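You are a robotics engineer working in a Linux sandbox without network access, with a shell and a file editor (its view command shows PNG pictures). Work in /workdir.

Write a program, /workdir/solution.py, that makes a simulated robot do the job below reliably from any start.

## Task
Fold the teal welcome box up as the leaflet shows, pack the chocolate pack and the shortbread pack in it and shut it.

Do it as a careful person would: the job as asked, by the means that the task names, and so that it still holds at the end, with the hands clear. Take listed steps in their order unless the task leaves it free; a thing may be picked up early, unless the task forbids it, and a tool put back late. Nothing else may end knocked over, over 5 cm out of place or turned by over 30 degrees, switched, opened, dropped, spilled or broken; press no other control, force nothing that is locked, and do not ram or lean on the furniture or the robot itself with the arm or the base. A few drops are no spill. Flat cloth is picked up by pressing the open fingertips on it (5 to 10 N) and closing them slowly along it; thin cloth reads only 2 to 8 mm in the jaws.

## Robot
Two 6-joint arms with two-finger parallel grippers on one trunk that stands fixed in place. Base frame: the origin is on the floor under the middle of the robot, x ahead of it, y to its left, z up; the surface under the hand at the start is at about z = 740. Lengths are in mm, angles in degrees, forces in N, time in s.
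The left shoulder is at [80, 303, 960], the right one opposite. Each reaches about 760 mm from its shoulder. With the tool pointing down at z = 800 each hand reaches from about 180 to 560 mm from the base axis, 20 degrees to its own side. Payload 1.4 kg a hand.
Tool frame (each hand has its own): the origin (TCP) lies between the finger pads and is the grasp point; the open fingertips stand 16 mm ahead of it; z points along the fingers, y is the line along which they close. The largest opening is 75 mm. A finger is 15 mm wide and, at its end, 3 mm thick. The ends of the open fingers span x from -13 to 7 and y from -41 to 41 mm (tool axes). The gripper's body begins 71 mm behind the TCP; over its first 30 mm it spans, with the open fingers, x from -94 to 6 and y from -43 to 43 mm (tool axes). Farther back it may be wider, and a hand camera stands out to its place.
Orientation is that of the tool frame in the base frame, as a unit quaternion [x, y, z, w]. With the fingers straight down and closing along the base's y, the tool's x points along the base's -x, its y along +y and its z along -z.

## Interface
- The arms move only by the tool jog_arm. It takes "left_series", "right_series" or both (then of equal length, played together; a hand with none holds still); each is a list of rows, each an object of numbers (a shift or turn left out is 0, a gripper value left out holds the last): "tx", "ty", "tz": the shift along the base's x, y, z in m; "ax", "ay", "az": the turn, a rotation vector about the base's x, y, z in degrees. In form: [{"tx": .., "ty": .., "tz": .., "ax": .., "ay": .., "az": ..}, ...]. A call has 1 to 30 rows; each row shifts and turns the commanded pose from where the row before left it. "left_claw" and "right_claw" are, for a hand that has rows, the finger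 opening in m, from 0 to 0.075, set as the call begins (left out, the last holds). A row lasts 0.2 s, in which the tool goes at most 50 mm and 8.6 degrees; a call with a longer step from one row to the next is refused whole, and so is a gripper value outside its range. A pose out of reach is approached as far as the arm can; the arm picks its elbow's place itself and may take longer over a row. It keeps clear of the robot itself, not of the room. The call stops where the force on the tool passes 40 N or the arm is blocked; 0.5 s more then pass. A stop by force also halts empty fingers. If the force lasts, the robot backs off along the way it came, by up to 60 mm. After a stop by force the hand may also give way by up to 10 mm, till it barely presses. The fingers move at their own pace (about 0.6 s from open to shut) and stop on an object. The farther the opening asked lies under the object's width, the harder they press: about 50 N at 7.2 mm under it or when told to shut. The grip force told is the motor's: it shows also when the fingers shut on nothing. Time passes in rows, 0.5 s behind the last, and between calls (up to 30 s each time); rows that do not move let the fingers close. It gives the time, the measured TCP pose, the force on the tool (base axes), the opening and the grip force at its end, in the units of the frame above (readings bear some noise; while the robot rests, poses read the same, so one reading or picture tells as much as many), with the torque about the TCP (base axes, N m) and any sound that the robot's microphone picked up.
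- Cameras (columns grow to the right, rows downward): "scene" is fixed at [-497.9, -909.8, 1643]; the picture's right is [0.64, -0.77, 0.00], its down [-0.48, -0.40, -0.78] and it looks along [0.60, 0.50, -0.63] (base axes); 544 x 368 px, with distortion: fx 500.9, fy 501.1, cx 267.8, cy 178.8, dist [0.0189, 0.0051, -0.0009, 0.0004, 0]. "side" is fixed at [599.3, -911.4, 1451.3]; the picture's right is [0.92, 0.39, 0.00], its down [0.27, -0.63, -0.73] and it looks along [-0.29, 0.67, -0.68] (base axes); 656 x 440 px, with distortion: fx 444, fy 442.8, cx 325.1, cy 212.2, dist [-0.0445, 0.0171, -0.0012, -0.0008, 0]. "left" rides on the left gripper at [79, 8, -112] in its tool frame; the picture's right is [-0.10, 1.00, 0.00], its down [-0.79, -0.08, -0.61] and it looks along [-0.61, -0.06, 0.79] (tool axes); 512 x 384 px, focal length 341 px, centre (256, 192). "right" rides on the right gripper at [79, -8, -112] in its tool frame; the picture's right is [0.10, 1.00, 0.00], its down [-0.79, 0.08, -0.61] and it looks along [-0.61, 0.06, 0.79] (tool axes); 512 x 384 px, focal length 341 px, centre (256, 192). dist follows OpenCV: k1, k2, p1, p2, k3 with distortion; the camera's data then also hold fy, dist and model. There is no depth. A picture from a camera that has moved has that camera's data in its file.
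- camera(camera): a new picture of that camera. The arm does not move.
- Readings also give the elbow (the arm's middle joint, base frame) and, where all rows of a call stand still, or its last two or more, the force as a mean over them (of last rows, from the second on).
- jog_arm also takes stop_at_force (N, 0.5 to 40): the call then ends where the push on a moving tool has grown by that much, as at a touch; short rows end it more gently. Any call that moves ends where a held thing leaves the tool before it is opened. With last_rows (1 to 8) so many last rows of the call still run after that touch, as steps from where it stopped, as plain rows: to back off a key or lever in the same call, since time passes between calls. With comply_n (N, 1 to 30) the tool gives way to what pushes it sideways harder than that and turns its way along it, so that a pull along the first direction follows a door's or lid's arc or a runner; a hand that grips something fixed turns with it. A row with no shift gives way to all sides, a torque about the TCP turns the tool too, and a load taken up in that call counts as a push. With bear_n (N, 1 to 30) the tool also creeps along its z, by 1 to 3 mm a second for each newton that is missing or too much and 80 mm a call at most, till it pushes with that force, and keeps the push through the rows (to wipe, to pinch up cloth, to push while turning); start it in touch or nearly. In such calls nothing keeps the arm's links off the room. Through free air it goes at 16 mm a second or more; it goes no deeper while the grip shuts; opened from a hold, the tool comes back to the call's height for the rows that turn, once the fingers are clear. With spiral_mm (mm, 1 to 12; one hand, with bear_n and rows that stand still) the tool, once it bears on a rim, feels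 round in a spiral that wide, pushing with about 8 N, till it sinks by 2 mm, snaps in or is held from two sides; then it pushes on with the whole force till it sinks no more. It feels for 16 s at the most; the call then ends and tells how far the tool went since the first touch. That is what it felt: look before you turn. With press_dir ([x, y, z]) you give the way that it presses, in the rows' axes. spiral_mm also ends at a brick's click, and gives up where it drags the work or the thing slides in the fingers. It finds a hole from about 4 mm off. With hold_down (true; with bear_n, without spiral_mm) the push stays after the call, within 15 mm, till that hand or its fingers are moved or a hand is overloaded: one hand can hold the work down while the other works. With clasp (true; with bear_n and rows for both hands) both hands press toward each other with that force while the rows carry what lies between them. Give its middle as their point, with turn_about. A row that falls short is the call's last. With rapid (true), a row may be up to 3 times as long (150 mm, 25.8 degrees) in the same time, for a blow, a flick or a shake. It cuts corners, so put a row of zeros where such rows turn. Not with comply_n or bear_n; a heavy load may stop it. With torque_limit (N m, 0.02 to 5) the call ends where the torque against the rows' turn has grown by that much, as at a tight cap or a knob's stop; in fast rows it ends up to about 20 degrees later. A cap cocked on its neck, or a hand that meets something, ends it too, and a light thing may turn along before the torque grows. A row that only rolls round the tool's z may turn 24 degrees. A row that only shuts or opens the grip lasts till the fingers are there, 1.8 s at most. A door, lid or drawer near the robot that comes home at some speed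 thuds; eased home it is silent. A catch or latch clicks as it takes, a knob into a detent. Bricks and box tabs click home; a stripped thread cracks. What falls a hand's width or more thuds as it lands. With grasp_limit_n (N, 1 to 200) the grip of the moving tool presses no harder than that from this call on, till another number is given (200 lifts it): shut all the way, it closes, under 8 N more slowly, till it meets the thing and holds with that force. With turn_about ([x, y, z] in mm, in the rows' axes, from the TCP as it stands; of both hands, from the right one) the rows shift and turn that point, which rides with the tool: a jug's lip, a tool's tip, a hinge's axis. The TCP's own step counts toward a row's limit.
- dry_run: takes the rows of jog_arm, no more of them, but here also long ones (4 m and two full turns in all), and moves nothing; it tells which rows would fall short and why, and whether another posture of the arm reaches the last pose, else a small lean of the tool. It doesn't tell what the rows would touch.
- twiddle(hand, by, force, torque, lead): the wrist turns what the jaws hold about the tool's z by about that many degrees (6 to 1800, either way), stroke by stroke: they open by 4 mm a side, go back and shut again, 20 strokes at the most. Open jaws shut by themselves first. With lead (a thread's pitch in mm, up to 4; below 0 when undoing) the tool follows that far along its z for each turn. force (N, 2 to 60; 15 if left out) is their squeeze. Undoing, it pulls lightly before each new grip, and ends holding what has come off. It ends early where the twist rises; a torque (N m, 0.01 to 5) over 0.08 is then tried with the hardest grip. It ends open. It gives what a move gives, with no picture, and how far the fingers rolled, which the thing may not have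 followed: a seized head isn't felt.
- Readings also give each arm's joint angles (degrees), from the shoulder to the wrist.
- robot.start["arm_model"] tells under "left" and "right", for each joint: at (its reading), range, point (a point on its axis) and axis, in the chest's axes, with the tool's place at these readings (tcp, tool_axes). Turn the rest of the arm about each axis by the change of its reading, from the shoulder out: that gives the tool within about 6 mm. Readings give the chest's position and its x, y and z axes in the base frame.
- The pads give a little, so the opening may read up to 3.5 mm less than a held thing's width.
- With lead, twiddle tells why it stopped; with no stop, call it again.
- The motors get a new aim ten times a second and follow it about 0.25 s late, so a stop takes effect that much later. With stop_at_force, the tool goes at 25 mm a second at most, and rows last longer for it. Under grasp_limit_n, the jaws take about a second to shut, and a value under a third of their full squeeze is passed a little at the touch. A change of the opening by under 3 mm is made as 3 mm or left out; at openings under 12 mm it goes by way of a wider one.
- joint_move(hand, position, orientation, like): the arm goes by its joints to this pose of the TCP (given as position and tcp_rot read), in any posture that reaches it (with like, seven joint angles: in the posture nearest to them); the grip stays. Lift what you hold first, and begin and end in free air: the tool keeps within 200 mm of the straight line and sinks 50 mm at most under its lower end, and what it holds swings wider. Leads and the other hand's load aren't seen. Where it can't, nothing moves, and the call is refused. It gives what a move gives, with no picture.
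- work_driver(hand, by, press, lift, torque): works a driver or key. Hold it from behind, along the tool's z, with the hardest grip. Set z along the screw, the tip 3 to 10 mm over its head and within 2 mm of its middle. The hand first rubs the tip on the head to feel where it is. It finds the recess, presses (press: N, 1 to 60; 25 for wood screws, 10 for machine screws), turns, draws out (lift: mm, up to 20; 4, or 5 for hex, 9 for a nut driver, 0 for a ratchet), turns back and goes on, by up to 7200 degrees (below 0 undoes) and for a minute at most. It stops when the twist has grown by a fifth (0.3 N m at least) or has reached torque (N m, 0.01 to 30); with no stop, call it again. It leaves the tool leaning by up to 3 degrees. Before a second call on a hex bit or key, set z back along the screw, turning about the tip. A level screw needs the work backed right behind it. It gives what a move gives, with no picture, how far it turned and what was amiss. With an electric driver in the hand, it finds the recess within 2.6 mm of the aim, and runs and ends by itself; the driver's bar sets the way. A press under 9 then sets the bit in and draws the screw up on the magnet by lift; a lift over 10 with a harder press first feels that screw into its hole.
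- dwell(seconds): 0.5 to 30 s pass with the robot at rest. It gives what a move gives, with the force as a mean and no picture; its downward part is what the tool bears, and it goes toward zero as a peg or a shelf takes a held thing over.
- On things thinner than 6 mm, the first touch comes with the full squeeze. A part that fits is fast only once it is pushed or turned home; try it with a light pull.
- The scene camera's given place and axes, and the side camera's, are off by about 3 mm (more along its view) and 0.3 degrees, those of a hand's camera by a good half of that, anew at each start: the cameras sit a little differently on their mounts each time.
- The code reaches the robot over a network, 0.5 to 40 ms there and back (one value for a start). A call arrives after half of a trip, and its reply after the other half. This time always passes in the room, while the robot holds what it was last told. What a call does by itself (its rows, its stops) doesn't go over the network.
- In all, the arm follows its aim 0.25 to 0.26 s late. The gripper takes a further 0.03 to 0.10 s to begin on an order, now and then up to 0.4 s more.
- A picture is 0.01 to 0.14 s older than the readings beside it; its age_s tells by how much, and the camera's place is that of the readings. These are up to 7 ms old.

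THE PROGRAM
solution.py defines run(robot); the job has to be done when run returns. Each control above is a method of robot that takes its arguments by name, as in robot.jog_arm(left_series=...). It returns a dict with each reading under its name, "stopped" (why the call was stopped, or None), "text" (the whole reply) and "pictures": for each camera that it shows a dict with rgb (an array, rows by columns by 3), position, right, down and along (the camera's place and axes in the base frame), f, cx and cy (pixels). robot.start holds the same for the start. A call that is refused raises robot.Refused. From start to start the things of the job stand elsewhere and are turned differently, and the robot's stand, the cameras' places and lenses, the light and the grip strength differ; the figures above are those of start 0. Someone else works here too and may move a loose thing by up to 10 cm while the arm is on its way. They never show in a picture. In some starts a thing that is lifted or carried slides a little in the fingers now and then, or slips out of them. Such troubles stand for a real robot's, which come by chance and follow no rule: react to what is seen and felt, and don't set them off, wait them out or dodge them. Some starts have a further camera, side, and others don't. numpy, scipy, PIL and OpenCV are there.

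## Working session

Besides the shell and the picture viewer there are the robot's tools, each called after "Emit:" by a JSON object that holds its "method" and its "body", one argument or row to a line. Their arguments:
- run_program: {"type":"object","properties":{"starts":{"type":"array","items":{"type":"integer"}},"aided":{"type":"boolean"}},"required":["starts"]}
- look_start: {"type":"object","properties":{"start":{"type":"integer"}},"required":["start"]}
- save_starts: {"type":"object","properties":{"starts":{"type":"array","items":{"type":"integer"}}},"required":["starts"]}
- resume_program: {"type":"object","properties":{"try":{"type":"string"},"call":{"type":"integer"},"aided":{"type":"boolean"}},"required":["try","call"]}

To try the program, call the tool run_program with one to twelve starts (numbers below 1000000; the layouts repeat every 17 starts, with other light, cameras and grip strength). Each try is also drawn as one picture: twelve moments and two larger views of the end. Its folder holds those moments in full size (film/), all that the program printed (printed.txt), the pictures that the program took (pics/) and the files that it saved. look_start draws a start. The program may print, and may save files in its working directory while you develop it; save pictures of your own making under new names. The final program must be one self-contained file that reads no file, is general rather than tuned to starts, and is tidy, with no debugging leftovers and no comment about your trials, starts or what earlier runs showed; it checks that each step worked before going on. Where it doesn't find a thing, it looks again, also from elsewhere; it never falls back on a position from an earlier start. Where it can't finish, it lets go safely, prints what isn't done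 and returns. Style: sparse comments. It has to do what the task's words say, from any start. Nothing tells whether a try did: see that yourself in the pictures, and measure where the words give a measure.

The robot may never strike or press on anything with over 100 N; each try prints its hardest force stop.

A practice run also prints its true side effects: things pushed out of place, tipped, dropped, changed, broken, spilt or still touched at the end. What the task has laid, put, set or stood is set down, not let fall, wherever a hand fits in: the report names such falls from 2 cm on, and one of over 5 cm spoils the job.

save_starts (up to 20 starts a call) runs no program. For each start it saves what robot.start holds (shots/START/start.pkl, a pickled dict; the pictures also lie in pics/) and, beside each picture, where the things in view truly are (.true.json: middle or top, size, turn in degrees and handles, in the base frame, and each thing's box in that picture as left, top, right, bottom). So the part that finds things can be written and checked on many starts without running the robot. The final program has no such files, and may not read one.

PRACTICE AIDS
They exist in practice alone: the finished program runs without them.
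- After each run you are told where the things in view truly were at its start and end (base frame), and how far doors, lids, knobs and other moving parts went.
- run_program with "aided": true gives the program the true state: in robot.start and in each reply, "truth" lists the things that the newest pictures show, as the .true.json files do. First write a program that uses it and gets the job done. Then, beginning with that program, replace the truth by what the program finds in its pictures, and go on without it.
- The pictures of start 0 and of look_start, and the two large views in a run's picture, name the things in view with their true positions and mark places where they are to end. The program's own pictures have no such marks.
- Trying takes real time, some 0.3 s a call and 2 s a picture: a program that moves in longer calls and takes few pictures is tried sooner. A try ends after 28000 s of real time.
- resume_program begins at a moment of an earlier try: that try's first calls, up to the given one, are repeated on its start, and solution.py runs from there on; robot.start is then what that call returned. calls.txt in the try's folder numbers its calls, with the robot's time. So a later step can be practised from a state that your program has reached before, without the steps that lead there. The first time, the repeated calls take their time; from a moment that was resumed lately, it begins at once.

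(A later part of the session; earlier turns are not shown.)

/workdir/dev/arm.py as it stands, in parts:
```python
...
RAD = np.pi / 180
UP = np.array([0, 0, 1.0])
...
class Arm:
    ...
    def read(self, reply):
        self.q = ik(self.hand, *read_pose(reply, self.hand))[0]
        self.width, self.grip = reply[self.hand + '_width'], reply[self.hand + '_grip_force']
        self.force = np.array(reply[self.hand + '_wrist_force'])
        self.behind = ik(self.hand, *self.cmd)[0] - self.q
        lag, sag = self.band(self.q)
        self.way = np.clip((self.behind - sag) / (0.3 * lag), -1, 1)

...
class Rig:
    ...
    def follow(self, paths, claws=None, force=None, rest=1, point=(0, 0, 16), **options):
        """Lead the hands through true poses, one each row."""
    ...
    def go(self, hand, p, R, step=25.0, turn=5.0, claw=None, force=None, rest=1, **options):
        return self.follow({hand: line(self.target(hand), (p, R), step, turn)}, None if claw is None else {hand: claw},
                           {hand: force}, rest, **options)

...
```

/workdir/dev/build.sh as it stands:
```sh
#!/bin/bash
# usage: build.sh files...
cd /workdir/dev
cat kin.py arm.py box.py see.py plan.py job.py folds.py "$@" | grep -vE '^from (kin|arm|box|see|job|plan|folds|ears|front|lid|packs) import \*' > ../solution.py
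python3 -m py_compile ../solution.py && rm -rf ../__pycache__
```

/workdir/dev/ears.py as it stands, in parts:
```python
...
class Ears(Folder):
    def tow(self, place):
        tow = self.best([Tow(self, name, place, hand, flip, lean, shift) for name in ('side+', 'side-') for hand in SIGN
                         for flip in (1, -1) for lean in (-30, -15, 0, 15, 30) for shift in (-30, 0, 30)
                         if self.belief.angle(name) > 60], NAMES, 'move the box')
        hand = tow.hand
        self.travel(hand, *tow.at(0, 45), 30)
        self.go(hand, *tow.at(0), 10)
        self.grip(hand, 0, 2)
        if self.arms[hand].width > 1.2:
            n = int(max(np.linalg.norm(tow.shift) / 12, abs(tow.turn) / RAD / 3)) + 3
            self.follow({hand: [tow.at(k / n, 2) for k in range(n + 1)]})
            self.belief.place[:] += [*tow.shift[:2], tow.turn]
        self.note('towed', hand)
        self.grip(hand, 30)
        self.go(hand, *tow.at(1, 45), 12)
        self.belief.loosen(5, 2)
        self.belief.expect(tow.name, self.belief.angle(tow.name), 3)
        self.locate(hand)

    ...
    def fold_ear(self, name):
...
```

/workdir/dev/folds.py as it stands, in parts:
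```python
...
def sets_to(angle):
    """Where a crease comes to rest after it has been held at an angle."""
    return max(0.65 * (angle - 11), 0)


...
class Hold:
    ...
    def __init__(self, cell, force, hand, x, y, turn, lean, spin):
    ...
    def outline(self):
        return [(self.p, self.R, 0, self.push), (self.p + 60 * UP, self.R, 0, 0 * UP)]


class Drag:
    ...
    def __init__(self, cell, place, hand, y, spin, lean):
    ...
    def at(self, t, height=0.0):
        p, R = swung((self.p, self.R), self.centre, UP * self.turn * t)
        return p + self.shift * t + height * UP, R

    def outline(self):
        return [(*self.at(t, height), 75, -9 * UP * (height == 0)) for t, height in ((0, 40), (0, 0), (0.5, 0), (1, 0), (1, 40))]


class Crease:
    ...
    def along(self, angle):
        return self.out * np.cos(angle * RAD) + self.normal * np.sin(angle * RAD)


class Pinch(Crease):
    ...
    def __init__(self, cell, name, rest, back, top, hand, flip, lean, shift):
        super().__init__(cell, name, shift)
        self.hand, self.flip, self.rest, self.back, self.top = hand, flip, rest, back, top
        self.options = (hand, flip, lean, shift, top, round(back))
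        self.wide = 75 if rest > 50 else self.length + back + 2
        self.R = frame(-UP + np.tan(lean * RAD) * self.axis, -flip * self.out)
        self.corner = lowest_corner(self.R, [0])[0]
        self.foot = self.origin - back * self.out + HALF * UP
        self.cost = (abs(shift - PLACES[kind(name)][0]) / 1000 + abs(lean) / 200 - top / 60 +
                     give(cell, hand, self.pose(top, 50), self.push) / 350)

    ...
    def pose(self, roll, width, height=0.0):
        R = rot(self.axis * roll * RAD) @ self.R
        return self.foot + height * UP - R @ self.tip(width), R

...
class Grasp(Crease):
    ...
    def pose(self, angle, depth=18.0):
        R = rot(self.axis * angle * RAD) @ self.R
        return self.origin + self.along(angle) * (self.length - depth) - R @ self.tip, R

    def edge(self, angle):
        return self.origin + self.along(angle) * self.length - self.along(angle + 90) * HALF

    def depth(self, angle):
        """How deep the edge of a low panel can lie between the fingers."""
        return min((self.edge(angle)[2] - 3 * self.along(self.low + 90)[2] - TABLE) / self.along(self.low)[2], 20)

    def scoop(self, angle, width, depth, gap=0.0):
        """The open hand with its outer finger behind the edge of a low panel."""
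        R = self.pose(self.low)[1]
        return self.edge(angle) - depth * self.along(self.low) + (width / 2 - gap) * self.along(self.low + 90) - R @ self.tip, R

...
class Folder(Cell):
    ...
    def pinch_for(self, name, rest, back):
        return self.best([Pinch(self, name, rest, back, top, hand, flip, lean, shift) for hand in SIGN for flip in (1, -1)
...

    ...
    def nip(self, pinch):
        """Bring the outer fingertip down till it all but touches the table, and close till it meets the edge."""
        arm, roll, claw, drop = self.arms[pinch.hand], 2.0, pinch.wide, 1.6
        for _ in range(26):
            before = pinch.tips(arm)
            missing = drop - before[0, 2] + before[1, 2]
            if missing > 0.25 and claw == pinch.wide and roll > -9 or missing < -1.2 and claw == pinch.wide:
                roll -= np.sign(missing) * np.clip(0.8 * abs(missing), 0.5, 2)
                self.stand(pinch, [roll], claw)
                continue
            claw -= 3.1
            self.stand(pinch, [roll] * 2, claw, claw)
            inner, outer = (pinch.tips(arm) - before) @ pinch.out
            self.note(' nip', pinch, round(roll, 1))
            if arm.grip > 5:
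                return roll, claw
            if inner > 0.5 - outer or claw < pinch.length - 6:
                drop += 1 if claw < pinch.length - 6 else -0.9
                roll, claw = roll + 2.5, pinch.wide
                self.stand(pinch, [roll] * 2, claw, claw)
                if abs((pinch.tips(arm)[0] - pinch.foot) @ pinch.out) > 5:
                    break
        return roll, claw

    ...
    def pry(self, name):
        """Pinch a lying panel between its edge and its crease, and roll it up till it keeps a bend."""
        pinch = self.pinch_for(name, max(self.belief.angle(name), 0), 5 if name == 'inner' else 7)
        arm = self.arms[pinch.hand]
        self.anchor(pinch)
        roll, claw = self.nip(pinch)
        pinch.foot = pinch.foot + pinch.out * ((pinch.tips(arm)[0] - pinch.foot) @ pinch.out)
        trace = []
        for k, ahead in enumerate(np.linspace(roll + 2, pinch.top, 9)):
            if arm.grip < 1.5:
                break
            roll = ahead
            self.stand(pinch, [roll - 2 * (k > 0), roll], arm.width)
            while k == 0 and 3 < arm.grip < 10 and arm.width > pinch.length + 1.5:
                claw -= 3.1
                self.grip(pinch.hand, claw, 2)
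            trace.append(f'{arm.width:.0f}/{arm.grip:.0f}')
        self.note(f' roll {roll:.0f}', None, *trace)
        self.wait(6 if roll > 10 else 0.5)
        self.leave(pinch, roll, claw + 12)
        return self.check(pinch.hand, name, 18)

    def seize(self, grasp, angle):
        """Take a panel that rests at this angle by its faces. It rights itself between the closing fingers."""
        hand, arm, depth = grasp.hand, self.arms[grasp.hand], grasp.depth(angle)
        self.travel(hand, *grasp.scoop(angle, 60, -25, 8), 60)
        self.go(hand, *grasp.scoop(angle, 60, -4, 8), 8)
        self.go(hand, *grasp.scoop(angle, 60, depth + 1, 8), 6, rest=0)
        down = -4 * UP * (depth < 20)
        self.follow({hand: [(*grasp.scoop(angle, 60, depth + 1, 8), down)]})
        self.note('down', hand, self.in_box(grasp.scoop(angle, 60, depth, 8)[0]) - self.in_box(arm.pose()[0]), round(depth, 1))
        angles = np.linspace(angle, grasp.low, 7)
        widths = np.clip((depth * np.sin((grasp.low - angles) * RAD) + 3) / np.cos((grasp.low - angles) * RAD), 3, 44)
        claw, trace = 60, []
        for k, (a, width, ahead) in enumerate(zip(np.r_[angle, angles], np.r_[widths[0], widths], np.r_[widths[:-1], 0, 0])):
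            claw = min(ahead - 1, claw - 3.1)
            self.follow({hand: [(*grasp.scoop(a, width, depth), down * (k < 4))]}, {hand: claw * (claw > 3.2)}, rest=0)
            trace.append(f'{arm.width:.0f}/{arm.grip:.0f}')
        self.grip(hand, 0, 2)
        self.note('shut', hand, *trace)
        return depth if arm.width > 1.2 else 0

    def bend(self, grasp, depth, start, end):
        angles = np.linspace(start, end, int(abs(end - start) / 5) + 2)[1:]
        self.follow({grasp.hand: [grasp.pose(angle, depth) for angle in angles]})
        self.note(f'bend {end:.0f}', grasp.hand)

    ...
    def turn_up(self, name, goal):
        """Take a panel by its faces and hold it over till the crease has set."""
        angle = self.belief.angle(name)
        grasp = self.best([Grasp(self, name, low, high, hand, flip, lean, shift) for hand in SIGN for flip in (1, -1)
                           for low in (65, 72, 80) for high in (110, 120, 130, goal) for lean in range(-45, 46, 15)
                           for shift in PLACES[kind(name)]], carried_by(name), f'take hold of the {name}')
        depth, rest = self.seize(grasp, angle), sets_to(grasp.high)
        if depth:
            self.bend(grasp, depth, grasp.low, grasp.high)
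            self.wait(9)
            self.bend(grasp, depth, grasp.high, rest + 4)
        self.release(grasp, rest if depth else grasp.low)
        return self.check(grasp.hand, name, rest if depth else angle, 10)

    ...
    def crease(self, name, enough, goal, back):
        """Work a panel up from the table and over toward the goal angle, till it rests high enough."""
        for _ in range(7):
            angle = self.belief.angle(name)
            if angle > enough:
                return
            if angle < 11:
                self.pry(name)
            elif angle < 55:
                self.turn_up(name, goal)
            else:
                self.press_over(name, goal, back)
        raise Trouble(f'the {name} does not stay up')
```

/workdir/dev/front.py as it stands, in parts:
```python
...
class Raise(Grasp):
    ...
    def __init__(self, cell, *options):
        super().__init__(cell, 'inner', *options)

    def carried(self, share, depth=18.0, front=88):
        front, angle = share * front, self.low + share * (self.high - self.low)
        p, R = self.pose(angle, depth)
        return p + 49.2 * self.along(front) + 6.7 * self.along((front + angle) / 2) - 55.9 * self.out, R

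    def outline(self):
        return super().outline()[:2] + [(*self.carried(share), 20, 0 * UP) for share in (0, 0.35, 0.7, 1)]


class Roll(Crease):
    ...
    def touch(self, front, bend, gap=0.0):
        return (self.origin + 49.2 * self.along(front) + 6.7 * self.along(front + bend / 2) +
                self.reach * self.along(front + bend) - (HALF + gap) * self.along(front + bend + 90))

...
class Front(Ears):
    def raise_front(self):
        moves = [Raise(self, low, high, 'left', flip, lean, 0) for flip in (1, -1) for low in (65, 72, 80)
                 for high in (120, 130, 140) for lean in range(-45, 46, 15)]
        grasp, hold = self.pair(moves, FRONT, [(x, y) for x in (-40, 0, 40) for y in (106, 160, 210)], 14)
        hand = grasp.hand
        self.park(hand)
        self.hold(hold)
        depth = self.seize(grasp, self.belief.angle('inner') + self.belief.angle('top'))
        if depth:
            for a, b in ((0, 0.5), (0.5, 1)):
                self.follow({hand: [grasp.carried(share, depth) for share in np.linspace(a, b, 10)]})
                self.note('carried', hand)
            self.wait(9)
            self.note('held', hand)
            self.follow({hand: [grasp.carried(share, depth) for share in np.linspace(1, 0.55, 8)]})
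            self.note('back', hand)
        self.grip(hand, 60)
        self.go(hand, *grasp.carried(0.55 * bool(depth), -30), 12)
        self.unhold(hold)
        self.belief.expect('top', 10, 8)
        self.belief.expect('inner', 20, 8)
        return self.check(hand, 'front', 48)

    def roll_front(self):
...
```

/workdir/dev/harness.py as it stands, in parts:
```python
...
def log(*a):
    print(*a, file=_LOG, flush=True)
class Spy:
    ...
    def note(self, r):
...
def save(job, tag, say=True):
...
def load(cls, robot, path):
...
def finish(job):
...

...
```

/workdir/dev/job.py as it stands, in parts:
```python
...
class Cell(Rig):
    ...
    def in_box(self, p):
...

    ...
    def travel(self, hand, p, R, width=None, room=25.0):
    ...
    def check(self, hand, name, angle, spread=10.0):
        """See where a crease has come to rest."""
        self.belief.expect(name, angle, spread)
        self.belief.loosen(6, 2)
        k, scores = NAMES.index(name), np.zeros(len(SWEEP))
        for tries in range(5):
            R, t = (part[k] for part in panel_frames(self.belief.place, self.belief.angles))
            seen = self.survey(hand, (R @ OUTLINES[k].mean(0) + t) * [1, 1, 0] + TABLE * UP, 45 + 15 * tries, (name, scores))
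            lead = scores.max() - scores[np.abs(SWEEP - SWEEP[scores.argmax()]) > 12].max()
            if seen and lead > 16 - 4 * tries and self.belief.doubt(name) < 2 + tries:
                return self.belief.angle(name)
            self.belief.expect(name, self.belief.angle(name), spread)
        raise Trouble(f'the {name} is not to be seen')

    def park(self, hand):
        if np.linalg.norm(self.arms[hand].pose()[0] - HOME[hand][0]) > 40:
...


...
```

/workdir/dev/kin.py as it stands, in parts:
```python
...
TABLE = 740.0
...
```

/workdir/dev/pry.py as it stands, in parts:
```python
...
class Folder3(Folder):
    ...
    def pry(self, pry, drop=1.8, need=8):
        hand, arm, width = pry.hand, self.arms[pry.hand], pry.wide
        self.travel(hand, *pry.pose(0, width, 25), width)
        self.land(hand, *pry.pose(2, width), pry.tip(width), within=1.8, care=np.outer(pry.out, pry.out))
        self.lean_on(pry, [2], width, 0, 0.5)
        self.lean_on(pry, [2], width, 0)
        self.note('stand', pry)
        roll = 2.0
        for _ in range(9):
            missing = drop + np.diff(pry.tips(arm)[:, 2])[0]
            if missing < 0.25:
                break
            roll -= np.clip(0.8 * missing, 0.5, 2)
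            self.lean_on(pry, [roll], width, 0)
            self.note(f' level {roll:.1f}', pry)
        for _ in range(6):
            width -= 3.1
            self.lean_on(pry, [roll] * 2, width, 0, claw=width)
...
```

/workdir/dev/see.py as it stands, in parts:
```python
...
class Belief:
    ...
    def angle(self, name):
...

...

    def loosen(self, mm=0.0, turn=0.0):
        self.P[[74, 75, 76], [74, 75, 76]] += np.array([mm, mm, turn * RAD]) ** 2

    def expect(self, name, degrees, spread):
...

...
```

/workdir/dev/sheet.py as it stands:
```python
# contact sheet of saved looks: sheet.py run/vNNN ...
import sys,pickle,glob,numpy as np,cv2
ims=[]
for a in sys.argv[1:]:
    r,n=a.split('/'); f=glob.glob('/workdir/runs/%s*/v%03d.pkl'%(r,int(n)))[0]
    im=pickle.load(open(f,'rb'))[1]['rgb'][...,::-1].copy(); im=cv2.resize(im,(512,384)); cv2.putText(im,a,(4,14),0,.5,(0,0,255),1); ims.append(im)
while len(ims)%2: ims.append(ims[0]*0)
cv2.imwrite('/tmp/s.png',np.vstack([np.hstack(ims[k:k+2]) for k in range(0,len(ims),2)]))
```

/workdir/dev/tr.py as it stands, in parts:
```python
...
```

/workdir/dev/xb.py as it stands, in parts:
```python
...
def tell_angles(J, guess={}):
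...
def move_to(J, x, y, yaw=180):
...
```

```bash
cd /workdir/dev && python3 - <<'EOF'
s = open('folds.py').read()
a = s.index('    def seize('); b = s.index('    def bend(')
s = s[:a] + '''    def seize(self, grasp, angle):
        """Take a panel that rests at this angle by its faces. It rights itself between the closing fingers."""
        hand, arm, depth = grasp.hand, self.arms[grasp.hand], grasp.depth(angle)
        width = min(depth * np.tan((grasp.low - angle) * RAD) + 18, 56) if angle < grasp.low else 30
        self.travel(hand, *grasp.scoop(angle, 60, -25, 8), 60)
        self.go(hand, *grasp.scoop(angle, 60, -4, 8), 8)
        self.go(hand, *grasp.scoop(angle, 60, depth + 1, 8), 6)
        self.note('down', hand, self.in_box(grasp.scoop(angle, 60, depth, 8)[0]) - self.in_box(arm.pose()[0]), round(depth, 1))
        self.follow({hand: [grasp.scoop(angle, width, depth + 1, 3)]}, {hand: width})
        self.follow({hand: [grasp.scoop(a, 3, depth + 2) for a in np.linspace(angle, grasp.low, 3)]}, {hand: 0}, rest=2)
        self.note('shut', hand, arm.grip)
        return depth if arm.width > 1.2 else 0

''' + s[b:]
s = s.replace("return min((self.edge(angle)[2] - 3 * self.along(self.low + 90)[2] - TABLE) / self.along(self.low)[2], 20)",
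 "return min((self.edge(angle)[2] - 3 * self.along(self.low + 90)[2] - TABLE - 1) / self.along(self.low)[2], 18)")
s = s.replace("arm.width > pinch.length + 1.5", "arm.width > pinch.length * np.cos(pinch.rest * RAD)")
s = s.replace("pinch = self.pinch_for(name, max(self.belief.angle(name), 0), 5 if name == 'inner' else 7)", "pinch = self.pinch_for(name, max(self.belief.angle(name), 0), 8)")
s = s.replace("self.wide = 75 if rest > 50 else self.length + back + 2", "self.reach = self.length * np.cos(rest * RAD)\n        self.wide = 75 if rest > 50 else self.reach + back + 3")
s = s.replace("arm.width > pinch.length * np.cos(pinch.rest * RAD)", "arm.width > pinch.reach")
s = s.replace("claw < pinch.length - 6", "claw < pinch.reach - 6")
s = s.replace("        return self.check(pinch.hand, name, 18)", "        return self.check(pinch.hand, name, sets_to(pinch.rest + roll))")
s = s.replace("            if angle < 11:", "            if angle < 21:")
s = s.replace("for _ in range(7):\n            angle = self.belief.angle(name)", "for _ in range(9):\n            angle = self.belief.angle(name)")
open('folds.py','w').write(s)

s = open('front.py').read()
s = s.replace("super().__init__(cell, 'inner', *options)", "super().__init__(cell, 'top', *options)")
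s = s.replace('''        return p + 49.2 * self.along(front) + 6.7 * self.along((front + angle) / 2) - 55.9 * self.out, R''',
'''        return p + 49.2 * (self.along(front) - self.out), R''')
s = s.replace("front, angle = share * front, self.low + share * (self.high - self.low)", "front, angle = share * front, self.high - 25 * (1 - share)")
s = s.replace("return super().outline()[:2] + [(*self.carried(share), 20, 0 * UP) for share in (0, 0.35, 0.7, 1)]", "return super().outline()[:4] + [(*self.carried(share), 20, -3 * UP) for share in (0, 0.35, 0.7, 1)]")
s = s.replace('''self.along(front + bend / 2) +''', '''self.along(front + np.clip(bend - 12, 0, 90)) +''')
s = s.replace('''        if depth:
            for a, b in ((0, 0.5), (0.5, 1)):
                self.follow({hand: [grasp.carried(share, depth) for share in np.linspace(a, b, 10)]})''', '''        if depth:
            self.bend(grasp, depth, grasp.low, grasp.high - 25)
            for a, b in ((0, 0.5), (0.5, 1)):
                self.follow({hand: [(*grasp.carried(share, depth), -3 * share * UP) for share in np.linspace(a, b, 10)]})''')
s = s.replace("""        self.belief.expect('top', 10, 8)
        self.belief.expect('inner', 20, 8)""", """        self.belief.expect('top', 50, 10)
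        self.belief.expect('inner', 10, 5)""")
s = s.replace("-2 * UP", "-4 * UP")
open('front.py','w').write(s)
EOF
cat > x14.py <<'EOF'
def run(robot):
    J = load(Front, robot, '/workdir/runs/044_start10/ck_all.pkl'); robot = J.robot
    try:
        tell_angles(J); J.packs.pop('shortbread pack', None)
        move_to(J, 360, -20)
        J.crease('side-', 78, 140, 32)
        J.tow(np.array([425, -20, np.pi]))
        J.crease('side+', 78, 140, 32)
        J.tow(np.array([385, -20, np.pi])); save(J, 'sides')
        for name in ('back ear+', 'back ear-', 'front ear+', 'front ear-'):
            for k in range(3):
                if J.belief.angle(name) < 74: J.fold_ear(name)
        J.park('right'); save(J, 'ears')
        J.raise_front(); save(J, 'raised')
        J.roll_front()
        J.park('left'); J.park('right'); save(J, 'all')
    except Trouble as e: log(e)
    finally: finish(J)
EOF
./build.sh ears.py front.py harness.py xb.py x14.py && python3 mock.py && cut -c1-130 /tmp/mock/log.txt | grep -E 'pair|move|bend the|take|Trouble|no '
```

```text
mock calls 302 sim 453 real 50
107 move the box  ('right', 106, 60, -10) 1 T 384,-18 y179 top=58 inner=12
114 bend the side-  ('right', 1, -12, 35, 36, 8) 1 T 384,-18 y179 
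139 bend the side-  ('right', 1, -12, 35, 36, 8) 1 T 384,-18 y179 
164 take hold of the side-  ('right', 1, -30, 35, 80, 140) 1 T 384,-18 y179 
175 move the box  ('side-', 'right', -1, -30, 30) 0.12 T 384,-18 y179 
182 bend the side+  ('right', -1, 25, 0, 36, 8) 1 T 384,-18 y179 
207 bend the side+  ('right', -1, 25, 0, 36, 8) 1 T 384,-18 y179 
232 take hold of the side+  ('right', -1, 45, 0, 72, 130) 0.98 T 384,-18 y179 
243 bend the side+  ('right', -1, 35, 0, 36, 32) 1 T 384,-18 y179 
268 move the box  ('side+', 'left', 1, 0, 0) 1 T 384,-18 y179 
276 pair  ('right', 1, 30, 115) 0.48 ('left', 40, -106, -30, 20, 90) 0.39 T 384,-18 y179 
289 pair  ('right', 1, 0, 142) 1 ('left', -40, -106, -60, 20, 180) 0.39 T 384,-18 y179 
303 pair  ('right', 1, 0, 142) 0.61 ('left', -40, -106, -60, 20, 180) 0.39 T 384,-18 y179 
317 pair  ('left', 1, 0, 60) 0.53 ('right', 40, 190, 60, 20, 180) 0.53 T 384,-18 y179 
331 pair  ('left', -1, 0, 142) 0.44 ('right', 40, 190, 60, 20, 180) 0.44 T 384,-18 y179 
345 pair  ('left', -1, 15, 142) 0.49 ('right', 40, 190, 60, 20, 180) 0.49 T 384,-18 y179 
360 pair  ('left', -1, 30, 0, 65, 120) 1 ('right', 40, 210, 60, 20, 180) 1.0 T 384,-18 y179 
378 pair  ('left', -1, 0, 35) 1 ('right', 40, 160, 60, 20, 180) 1.0 T 384,-18 y179 
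```

Emit:
{"method": "resume_program", "body": {
  "try": "044_start10",
  "call": 107,
  "aided": true
}}

```text
start 10: the program ran to its end; ended at 702 s after 257 calls; force stops 0; side effects: none; picture: runs/045_start10/film.png
truly, at the start (base frame, mm): teal welcome box middle [354.0, -43.0, 741.0], turned 177.0 degrees; chocolate pack middle [479.0, 314.0, 749.0], turned 81.0 degrees; teal welcome box inside top [354.0, -45.0, 743.0], turned 177.0 degrees; shortbread pack middle [265.0, 203.0, 750.0], turned 0.0 degrees; teal welcome box right side middle [238.0, -37.0, 741.0], turned to 0.0 degrees (shut 90.0, open 0.0); teal welcome box inner wall middle [363.0, 118.0, 741.0], turned to 0.0 degrees (shut 90.0, open 0.0); teal welcome box right front ear middle [244.0, 70.0, 741.0], turned to -0.0 degrees (shut 90.0, open 0.0); teal welcome box wall top middle [362.0, 91.0, 741.0], turned to -0.0 degrees (shut 90.0, open 0.0); teal welcome box right back ear middle [232.0, -142.0, 741.0], turned to 0.0 degrees (shut 90.0, open 0.0); teal welcome box front wall middle [360.0, 63.0, 741.0], turned to -0.0 degrees (shut 90.0, open 0.0); teal welcome box back wall middle [348.0, -150.0, 741.0], turned to -0.0 degrees (shut 90.0, open 0.0); teal welcome box left side middle [470.0, -50.0, 741.0], turned to 0.0 degrees (shut 90.0, open 0.0); teal welcome box right lid wing middle [237.0, -248.0, 741.0], turned to 0.0 degrees (shut 90.0, open 0.0); teal welcome box left front ear middle [476.0, 57.0, 741.0], turned to -0.0 degrees (shut 90.0, open 0.0); teal welcome box left back ear middle [464.0, -155.0, 741.0], turned to 0.0 degrees (shut 90.0, open 0.0); teal welcome box lid middle [342.0, -250.0, 741.0], turned to 0.0 degrees (shut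 90.0, open 0.0)
truly, at the end (base frame, mm): teal welcome box middle [433.0, -60.0, 742.0], turned 160.0 degrees; chocolate pack middle [479.0, 314.0, 749.0], turned 81.0 degrees; teal welcome box inside top [432.0, -61.0, 743.0], turned 160.0 degrees; shortbread pack middle [297.0, 290.0, 750.0], turned -4.0 degrees; teal welcome box right front ear middle [375.0, 76.0, 764.0], turned to 1.0 degrees (shut 90.0, open 0.0); teal welcome box lid middle [362.0, -255.0, 741.0], turned to 0.0 degrees (shut 90.0, open 0.0); teal welcome box back wall middle [397.0, -160.0, 742.0], turned to -0.0 degrees (shut 90.0, open 0.0); teal welcome box right side middle [338.0, -25.0, 764.0], turned to 66.4 degrees (shut 90.0, open 0.0); teal welcome box right back ear middle [332.0, -112.0, 775.0], turned to 78.0 degrees (shut 90.0, open 0.0); teal welcome box right lid wing middle [262.0, -221.0, 742.0], turned to 0.2 degrees (shut 90.0, open 0.0); teal welcome box left back ear middle [469.0, -162.0, 770.0], turned to 77.6 degrees (shut 90.0, open 0.0); teal welcome box inner wall middle [483.0, 77.0, 769.0], turned to 10.7 degrees (shut 90.0, open 0.0); teal welcome box front wall middle [469.0, 40.0, 742.0], turned to -0.1 degrees (shut 90.0, open 0.0); teal welcome box wall top middle [478.0, 65.0, 744.0], turned to 54.0 degrees (shut 90.0, open 0.0); teal welcome box left lid wing middle [461.0, -294.0, 742.0], turned to 0.6 degrees (shut 90.0, open 0.0); teal welcome box lid flap middle [329.0, -345.0, 742.0], turned to 0.3 degrees (shut 90.0, open 0.0)
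truly, parts that move: teal welcome box right side turns from 90 (shut) to 0 (open) degrees: 0 at the start, 0 to 135.7 on the way, 66.4 at the end; teal welcome box inner wall turns from 90 (shut) to 0 (open) degrees: 0 at the start, -1.4 to 25.7 on the way, 10.7 at the end; teal welcome box right front ear turns from 90 (shut) to 0 (open) degrees: -0 at the start, -8.3 to 4.4 on the way, 1 at the end; teal welcome box wall top turns from 90 (shut) to 0 (open) degrees: -0 at the start, -0 to 99.6 on the way, 54 at the end; teal welcome box right back ear turns from 90 (shut) to 0 (open) degrees: 0 at the start, -2.5 to 132.7 on the way, 78 at the end; teal welcome box front wall turns from 90 (shut) to 0 (open) degrees: -0 at the start, -0.2 to 7.3 on the way, -0.1 at the end; teal welcome box back wall turns from 90 (shut) to 0 (open) degrees: -0 at the start, -1.8 to 10 on the way, -0 at the end; teal welcome box left side turns from 90 (shut) to 0 (open) degrees: 0 at the start, 0 to 138.7 on the way, 81.2 at the end
```

```bash
cd /workdir && dev/L 150 170 's/ T \([0-9]*,-*[0-9]*\) y/ \1 y/; s/; the commanded.*//' | grep -vE '^look| nip| over 1|gripped|^[0-9]* back w|^[0-9]* back tip' | sed 's/ tip \[[^]]*\]//'
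```

```text
045_start10
107 move the box  ('right', 106, 60, -10) 1 384,-18 y179 top=58 inner=12
116 bend the side-  ('right', 1, -12, 35, 36, 8) 0.98 370,-22 y179 
135  roll 36  54/14 54/14 53/13 53/11 53/9 52/6 52/5 52/3 50/0 370,-22 y179 side-=15
   seen side- 14 true 15 in 2 ck 141
141 bend the side-  ('right', 1, -12, 35, 36, 8) 1 370,-22 y179 
158  roll 27  52/15 52/12 52/11 51/8 51/6 50/3 50/0 370,-22 y179 side-=49
   seen side- 24 true 25 in 2 ck 164
164 take hold of the side-  ('right', 1, -30, 35, 80, 140) 0.88 369,-22 y179 
167 down w 59.6 [-0.8 -2.3  1. ] 18 369,-22 y179 
169 shut w 2.0 58.4 360,-16 y179 z743 t1 side-=77
170 bend 140 w 2.0 366,-14 y178 side-=138 fear-=-10 bear-=-3 top=52
172 bend 88 w 2.0 375,-16 y179 z744 t1 side-=89 fear-=-1 bear-=-1
   seen side- 81 true 82 in 2 ck 176
176 move the box  ('side-', 'left', 1, 30, -30) 0.1 374,-17 y179 
181 towed w 2.2 428,-26 y179 z743 t1 
185 bend the side+  ('right', -1, 25, 0, 36, 8) 1 428,-26 y179 
207  roll 36  50/14 50/13 50/13 49/12 49/10 49/8 48/7 48/6 48/4 427,-26 y179 side+=40
   seen side+ 20 true 19 in 2 ck 213
213 bend the side+  ('right', -1, 25, 0, 36, 8) 1 426,-27 y180 
   ! 228 jog_arm stopped in row 2 (right hand): the held thing left the tool
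232  roll 17  45/4 45/2 45/3 45/2 45/1 425,-27 y180 side+=40
   seen side+ 20 true 19 in 2 ck 238
238 bend the side+  ('right', -1, 25, 0, 36, 8) 1 425,-27 y180 
255  roll 22  50/11 50/10 50/8 49/6 49/3 48/1 424,-27 y180 side+=47
   seen side+ 24 true 24 in 2 ck 261
261 take hold of the side+  ('right', -1, 45, 0, 72, 130) 0.98 423,-27 y-180 
264 down w 60.1 [-3.4 -2.1  1.2] 18 423,-27 y-180 
266 shut w 2.0 57.8 437,-19 y179 z748 t3 side+=66 front=2
267 bend 130 w 2.0 433,-17 y-177 z743 t1 side+=127 fear+=-8
269 bend 81 w 2.0 424,-20 y-179 z746 t3 side+=81 fear+=-1 top=51 back=-2
   seen side+ 75 true 75 in 2 ck 273
273 bend the side+  ('right', -1, 35, 0, 36, 32) 1 425,-21 y-179 
   seen side+ 80 true 81 in 2 ck 303
303 move the box  ('side+', 'left', 1, 0, 0) 1 425,-21 y-180 
308 towed w 2.0 392,-24 y179 
== checkpoint sides call 312 t 560.0
312 pair  ('right', 1, 30, 132) 0.46 ('left', 40, -106, 0, 40, 180) 0.13 392,-24 y179 
319 turned w 2.2 393,-26 y179 bear+=132
   seen back ear+ 78 true 78 in 2 ck 326
326 pair  ('right', 1, 15, 132) 0.82 ('left', -40, -106, -30, 20, 180) 0.64 393,-26 y179 
334 turned w 2.2 393,-26 y179 bear-=132
   seen back ear- 78 true 78 in 2 ck 341
341 pair  ('left', 1, 0, 60) 0.61 ('right', 40, 190, -60, 20, 180) 0.61 393,-26 y179 
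349 turned w 10.1 434,-61 y160 z755 t8 side+=58 fear+=4 front=2 back=7
the front ear+ is not to be seen
```

```bash
cd /workdir && dev/L 170 16 's/ T \([0-9]*,-*[0-9]*\) y/ \1 y/; s/; the commanded.*//'; cd dev; python3 sheet.py 045/341 045/356 045/358 045/360
```

```text
045_start10
326 pair  ('right', 1, 15, 132) 0.82 ('left', -40, -106, -30, 20, 180) 0.64 393,-26 y179 
333 gripped tip [-95.6 120.3  26. ] w 2.2 393,-26 y179 
334 turned tip [-63.8  52.4  30.6] w 2.2 393,-26 y179 bear-=132
336 back tip [-55.4  84.9  33.1] w 2.2 393,-26 y179 bear-=82
look 341 right 0.99 [390.3 -21.1] 179.0 err top+4 | 393,-26 y179 bear-=78
   seen back ear- 78 true 78 in 2 ck 341
341 pair  ('left', 1, 0, 60) 0.61 ('right', 40, 190, -60, 20, 180) 0.61 393,-26 y179 
348 gripped tip [  95.5 -119.4   24.3] w 2.2 393,-26 y179 fear+=1
349 turned tip [  22.2 -102.2   50.5] w 10.1 434,-61 y160 z755 t8 side+=58 fear+=4 front=2 back=7
351 back tip [ 21.8 -97.8  56.5] w 2.9 433,-61 y160 z756 t10 side+=66 top=54 back=10
look 356 left 0.47 [390.3 -21.1] 179.0 err side++14 fear++31 | 433,-60 y160 fear+=1 front=-0 back=-0
look 358 left 0.81 [431.4 -59.4] 160.0 err side++14 fear++35 | 433,-60 y160 
look 360 left 0.5 [431.4 -59.4] 160.0 err side++14 fear++35 | 433,-60 y160 
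look 362 left 0.67 [431.4 -59.4] 160.0 err side++14 fear++35 | 433,-60 y160 
look 364 left 0.62 [431.4 -59.4] 160.0 err side++14 fear++35 | 433,-60 y160 
the front ear+ is not to be seen
```

View /tmp/s.png

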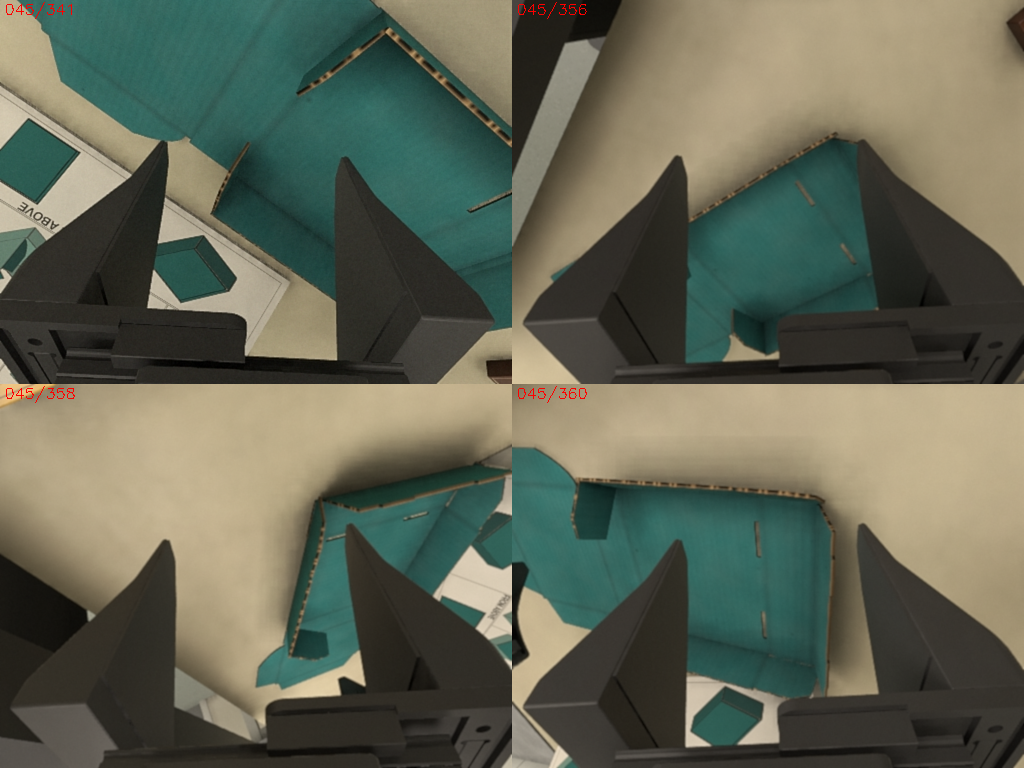

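```bash
cd /workdir/dev && python3 - <<'EOF'
s = open('folds.py').read()
s = s.replace("            if angle < 21:", "            if angle < 18:")
open('folds.py','w').write(s)
s = open('ears.py').read()
s = s.replace('''            self.follow({hand: [tow.at(k / n, 2) for k in range(n + 1)]})
''', '''            start = self.arms[hand].pose()[0]
            self.follow({hand: [tow.at(k / n, 2) for k in range(n + 1)]})
            p, R = tow.at(1, 2)
            for _ in range(2):
                short = (tow.at(1)[0] - tow.p - self.arms[hand].pose()[0] + start) * [1, 1, 0]
                if np.linalg.norm(short) > 5:
                    p = p + short
                    self.go(hand, p, R, 6)
''')
open('ears.py','w').write(s)
s = open('job.py').read()
s = s.replace('''            self.belief.expect(name, self.belief.angle(name), spread)
        raise''', '''            self.belief.expect(name, self.belief.angle(name), spread)
            if not seen:
                self.belief.loosen(creases=6)
        raise''')
open('job.py','w').write(s)
s = open('see.py').read()
s = s.replace('''    def loosen(self, mm=0.0, turn=0.0):
        self.P[[74, 75, 76], [74, 75, 76]] += np.array([mm, mm, turn * RAD]) ** 2
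''', '''    def loosen(self, mm=0.0, turn=0.0, creases=0.0):
        self.P[self.BOX, self.BOX] += np.diag(np.r_[mm, mm, turn * RAD, creases * RAD * (self.angles > 0.1)] ** 2)
''')
open('see.py','w').write(s)
EOF
cat > x14.py <<'EOF'
def run(robot):
    J = load(Front, robot, '/workdir/runs/024_start10/ck_placed.pkl'); robot = J.robot
    try:
        J.crease('side-', 78, 140, 32)
        J.tow(np.array([425, -20, np.pi]))
        J.crease('side+', 78, 140, 32)
        J.tow(np.array([390, -20, np.pi])); save(J, 'sides')
        for name in ('back ear+', 'back ear-', 'front ear+', 'front ear-'):
            for k in range(3):
                if J.belief.angle(name) < 74: J.fold_ear(name)
        J.park('right'); save(J, 'ears')
        for k in range(4):
            if J.belief.angle('top') < 17: J.pry('top')
        save(J, 'pried')
        J.raise_front(); save(J, 'raised')
        J.roll_front()
        J.park('left'); J.park('right'); save(J, 'all')
    except Trouble as e: log(e)
    finally: finish(J)
EOF
./build.sh ears.py front.py harness.py xb.py x14.py && python3 mock.py && cut -c1-130 /tmp/mock/log.txt | grep -E 'Trouble|no '
```

```text
mock calls 334 sim 472 real 44
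```

Emit:
{"method": "resume_program", "body": {
  "try": "045_start10",
  "call": 36,
  "aided": true
}}

```text
start 10: the program ran to its end; ended at 813 s after 392 calls; force stops 1, the hardest at 40 N; side effects: none; picture: runs/046_start10/film.png
truly, at the start (base frame, mm): teal welcome box middle [354.0, -43.0, 741.0], turned 177.0 degrees; chocolate pack middle [479.0, 314.0, 749.0], turned 81.0 degrees; teal welcome box inside top [354.0, -45.0, 743.0], turned 177.0 degrees; shortbread pack middle [265.0, 203.0, 750.0], turned 0.0 degrees; teal welcome box right side middle [238.0, -37.0, 741.0], turned to 0.0 degrees (shut 90.0, open 0.0); teal welcome box inner wall middle [363.0, 118.0, 741.0], turned to 0.0 degrees (shut 90.0, open 0.0); teal welcome box right front ear middle [244.0, 70.0, 741.0], turned to -0.0 degrees (shut 90.0, open 0.0); teal welcome box wall top middle [362.0, 91.0, 741.0], turned to -0.0 degrees (shut 90.0, open 0.0); teal welcome box right back ear middle [232.0, -142.0, 741.0], turned to 0.0 degrees (shut 90.0, open 0.0); teal welcome box front wall middle [360.0, 63.0, 741.0], turned to -0.0 degrees (shut 90.0, open 0.0); teal welcome box back wall middle [348.0, -150.0, 741.0], turned to -0.0 degrees (shut 90.0, open 0.0); teal welcome box left side middle [470.0, -50.0, 741.0], turned to 0.0 degrees (shut 90.0, open 0.0); teal welcome box right lid wing middle [237.0, -248.0, 741.0], turned to 0.0 degrees (shut 90.0, open 0.0); teal welcome box left front ear middle [476.0, 57.0, 741.0], turned to -0.0 degrees (shut 90.0, open 0.0); teal welcome box left back ear middle [464.0, -155.0, 741.0], turned to 0.0 degrees (shut 90.0, open 0.0); teal welcome box lid middle [342.0, -250.0, 741.0], turned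 to 0.0 degrees (shut 90.0, open 0.0)
truly, at the end (base frame, mm): teal welcome box middle [405.0, -20.0, 742.0], turned 178.0 degrees; chocolate pack middle [479.0, 314.0, 749.0], turned 81.0 degrees; teal welcome box inside top [405.0, -21.0, 743.0], turned 178.0 degrees; shortbread pack middle [265.0, 203.0, 750.0], turned 0.0 degrees; teal welcome box lid middle [398.0, -227.0, 741.0], turned to 0.0 degrees (shut 90.0, open 0.0); teal welcome box right lid wing middle [293.0, -227.0, 742.0], turned to 0.3 degrees (shut 90.0, open 0.0); teal welcome box right front ear middle [341.0, 64.0, 771.0], turned to 83.0 degrees (shut 90.0, open 0.0); teal welcome box lid flap middle [395.0, -323.0, 742.0], turned to 0.2 degrees (shut 90.0, open 0.0); teal welcome box back wall middle [402.0, -126.0, 742.0], turned to 0.1 degrees (shut 90.0, open 0.0); teal welcome box right back ear middle [334.0, -99.0, 770.0], turned to 83.7 degrees (shut 90.0, open 0.0); teal welcome box right side middle [309.0, -17.0, 766.0], turned to 79.9 degrees (shut 90.0, open 0.0); teal welcome box left lid wing middle [504.0, -233.0, 742.0], turned to 0.1 degrees (shut 90.0, open 0.0); teal welcome box front wall middle [409.0, 86.0, 742.0], turned to -0.6 degrees (shut 90.0, open 0.0); teal welcome box wall top middle [409.0, 114.0, 742.0], turned to 6.1 degrees (shut 90.0, open 0.0); teal welcome box left back ear middle [471.0, -106.0, 769.0], turned to 77.0 degrees (shut 90.0, open 0.0); teal welcome box inner wall middle [410.0, 142.0, 745.0], turned to 0.4 degrees (shut 90.0, open 0.0)
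truly, parts that move: teal welcome box right side turns from 90 (shut) to 0 (open) degrees: 0 at the start, 0 to 135 on the way, 79.9 at the end; teal welcome box inner wall turns from 90 (shut) to 0 (open) degrees: 0 at the start, -1.3 to 13.9 on the way, 0.4 at the end; teal welcome box right front ear turns from 90 (shut) to 0 (open) degrees: -0 at the start, -1.5 to 141.1 on the way, 83 at the end; teal welcome box wall top turns from 90 (shut) to 0 (open) degrees: -0 at the start, -0 to 19.1 on the way, 6.1 at the end; teal welcome box right back ear turns from 90 (shut) to 0 (open) degrees: 0 at the start, -1.6 to 142.2 on the way, 83.7 at the end; teal welcome box front wall turns from 90 (shut) to 0 (open) degrees: -0 at the start, -0.6 to 2.2 on the way, -0.6 at the end; teal welcome box back wall turns from 90 (shut) to 0 (open) degrees: -0 at the start, -2.4 to 1.5 on the way, 0.1 at the end; teal welcome box left side turns from 90 (shut) to 0 (open) degrees: 0 at the start, 0 to 139 on the way, 82 at the end
```

```bash
cd /workdir && dev/L 150 250 's/ T \([0-9]*,-*[0-9]*\) y/ \1 y/; s/; the commanded.*//' | grep -vE '^look| nip| over 1|gripped|^[0-9]* back w|^[0-9]* back tip|bend the|take hold|down' | sed 's/ tip \[[^]]*\]//'
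```

```text
046_start10
57  roll 36  50/14 50/14 50/12 50/11 50/10 50/8 49/7 49/5 48/3 376,-20 y178 side-=41
   seen side- 20 true 20 in 2 ck 63
68 shut w 2.2 57.7 371,-15 y178 z742 t1 side-=77
69 bend 140 w 2.2 375,-15 y178 side-=138 fear-=-3 bear-=-3
71 bend 88 w 2.0 383,-16 y178 z743 t1 side-=88 fear-=-1 bear-=-1
   seen side- 81 true 82 in 4 ck 77
77 move the box  ('side-', 'left', 1, 30, -30) 0.18 382,-16 y178 
82 towed w 2.2 428,-28 y179 z743 t1 
   ! 97 jog_arm stopped in row 2 (right hand): the force on the tool passed its limit at 40 N (the readings are from after the stop)
113  roll 36  50/14 50/13 50/12 50/10 49/10 49/8 49/7 49/5 48/4 432,-29 y179 side+=39
   seen side+ 19 true 18 in 2 ck 119
124 shut w 2.0 57.4 449,-20 y178 z750 t4 side+=64 front=2 back=-2
125 bend 130 w 2.0 439,-18 y-178 z744 t1 side+=128
127 bend 81 w 2.0 432,-22 y180 z745 t2 side+=82
   ! 128 jog_arm right hand short: row 1 (row 1: the arm can't take that pose from this posture; short by 0.0 mm and 3.0 degrees)
   seen side+ 75 true 75 in 2 ck 131
   ! 152 jog_arm stopped in row 1 (right hand): the held thing left the tool
   seen side+ 78 true 78 in 2 ck 161
   ! 194 jog_arm right hand short: row 11 (row 11: joint 4 at its end (1 is at the shoulder); short by 7.0 mm and 3.0 degrees)
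   seen side+ 77 true 78 in 4 ck 195
   seen side+ 79 true 80 in 2 ck 229
229 move the box  ('side+', 'left', 1, 0, 0) 1 436,-5 y178 
233 towed w 2.0 401,-23 y179 
== checkpoint sides call 237 t 428.0
237 pair  ('right', 1, 30, 142) 0.5 ('left', 40, -106, -30, 40, 270) 0.37 401,-23 y179 
244 turned w 2.2 402,-22 y180 z743 t1 bear+=142
   seen back ear+ 85 true 84 in 2 ck 251
251 pair  ('right', 1, 30, 132) 0.98 ('left', -40, -106, -30, 40, 180) 0.98 402,-22 y180 
259 turned w 2.2 402,-22 y180 bear-=131
   seen back ear- 77 true 78 in 2 ck 266
266 pair  ('left', 1, 0, 60) 0.63 ('right', 40, 190, -60, 20, 180) 0.63 402,-22 y180 
274 turned w 2.2 405,-24 y179 fear+=58
   seen front ear+ 31 true 32 in 2 ck 281
281 pair  ('left', -1, 0, 142) 1 ('right', 40, 190, 60, 20, 180) 1.0 405,-24 y179 
289 turned w 2.0 407,-25 y179 z744 t2 side+=82 fear+=140 back=2 lid=0
   seen front ear+ 84 true 83 in 2 ck 296
296 pair  ('left', -1, 45, 132) 0.89 ('right', 40, 190, 60, 20, 180) 0.89 406,-25 y178 
304 turned w 2.0 413,-26 y176 side-=83 fear-=132
   seen front ear- 78 true 78 in 2 ck 311
== checkpoint ears call 312 t 646.9
336  roll 27  54/8 54/7 54/7 54/5 54/4 54/3 53/0 408,-23 y178 
   seen top 0 true 1 in 2 ck 342
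358  roll 14  52/7 52/6 52/5 50/0 407,-21 y178 
   seen top 1 true 1 in 2 ck 364
378  roll 6  50/2 50/1 406,-20 y178 top=4 inner=6
   seen top 1 true 1 in 2 ck 384
404  roll 27  52/7 52/6 52/6 52/4 52/4 51/3 51/1 405,-19 y178 top=19 inner=14
   seen top 4 true 5 in 2 ck 410
== checkpoint pried call 410 t 774.1
410 pair  ('left', -1, 30, 0, 65, 130) 0.91 ('right', 40, 210, 60, 20, 180) 0.91 405,-19 y178 
419 shut w 0.0 45.0 405,-20 y178 inner=0
   seen front -7 true -1 in 6 ck 428
== checkpoint raised call 428 t 813.1
there is no room for both hands
```

```bash
cd /workdir && grep -E '^(9[0-9]|10[0-4]|3[1-9][0-9]|40[0-9]) |! (97|3[1-9].) ' runs/046_start10/log.txt | sed 's/ T .*y[-0-9]* / /' | cut -c1-120 | head -70; cd dev; python3 tr.py 046 left 'wall top' 326-337 394-405
```

```text
   ! 97 jog_arm stopped in row 2 (right hand): the force on the tool passed its limit at 40 N (the readings are from aft
97  nip in -4.2 1.6 out 55.2 -1.0 w 56.5 g 0.0 F 4 -3.5 
99  nip in -1.7 -2.3 out 55.0 -4.5 w 53.7 g 0.2 F 22 -3.5 
101  nip in -8.4 -2.0 out 52.2 -2.5 w 57.6 g 0.1 F 19 -1.0 
102  nip in -7.8 -2.1 out 48.7 -2.8 w 53.5 g 0.1 F 19 -1.0 
103  nip in -7.2 -2.3 out 46.4 -3.1 w 50.6 g 1.0 F 20 -1.0 
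104  nip in -6.9 -2.3 out 46.0 -2.9 w 49.9 g 13.3 F 20 -1.0 
312 bend the top  ('left', -1, 25, 0, 36, 8) 0.59 
326  nip in -8.1 -4.1 out 57.8 -6.5 w 62.9 g 0.4 F 14 -1.2 
327  nip in -7.4 -3.9 out 55.7 -5.6 w 60.1 g 0.3 F 14 -1.2 
328  nip in -6.8 -4.0 out 53.2 -5.4 w 57.0 g 0.0 F 14 -1.2 
329  nip in -6.2 -4.2 out 51.4 -5.0 w 54.6 g 8.5 F 14 -1.2 
336  roll 27  54/8 54/7 54/7 54/5 54/4 54/3 53/0 
342 bend the top  ('left', -1, 25, 0, 36, 8) 0.59 
350  nip in -10.2 -3.7 out 55.9 -5.8 w 63.1 g 0.0 F 13 -0.8 
351  nip in -9.7 -3.8 out 53.6 -5.0 w 60.3 g 0.9 F 13 -0.8 
352  nip in -8.1 -3.9 out 52.3 -4.8 w 57.4 g 8.1 F 14 -0.8 
358  roll 14  52/7 52/6 52/5 50/0 
364 bend the top  ('left', -1, 25, 0, 36, 8) 0.58 
372  nip in -9.8 -4.1 out 56.1 -6.2 w 62.9 g 0.1 F 16 -0.8 
373  nip in -9.0 -4.0 out 54.1 -5.3 w 60.1 g 0.2 F 14 -0.8 
374  nip in -7.9 -4.1 out 51.6 -5.0 w 56.5 g 1.9 F 13 -0.8 
375  nip in -6.8 -4.0 out 51.2 -4.6 w 55.0 g 8.1 F 15 -0.8 
378  roll 6  50/2 50/1 top=4 inner=6
384 bend the top  ('left', -1, 25, 0, 36, 8) 0.58 
393  nip in -9.4 -4.1 out 56.7 -6.6 w 63.1 g 0.6 F 15 -1.3 
394  nip in -8.5 -4.0 out 54.6 -5.9 w 60.1 g 0.8 F 14 -1.3 
395  nip in -7.4 -4.2 out 53.2 -5.5 w 57.6 g 9.1 F 13 -1.3 
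404  roll 27  52/7 52/6 52/6 52/4 52/4 51/3 51/1 top=19 inner=14
326:c63 w63 g0 F14 a1 | 327:c60 w60 g0 F14 a1 | 328:c56 w57 g0 F14 a1 | 329:c53 w55 g8 F14 a1 | 330:w54 g8 F15 a2 | 331:w54 g7 F15 a4 | 332:w54 g7 F16 a6 | 333:w54 g5 F16 a9 | 334:w54 g4 F16 a12 | 335:w54 g3 F16 a14 | 336:w53 g0 F15 a0 | 337:w53 g0 F15 a1

394:c60 w60 g1 F14 a1 | 395:c56 w58 g9 F13 a1 | 396:w58 g8 F14 a2 | 397:c53 w55 g7 F13 a2 | 398:c50 w52 g7 F13 a3 | 399:w52 g6 F15 a4 | 400:w52 g6 F14 a7 | 401:w52 g4 F16 a10 | 402:w52 g4 F15 a12 | 403:w51 g3 F15 a15 | 404:w51 g1 F16 a19 | 405:w51 g2 F16 a19
```

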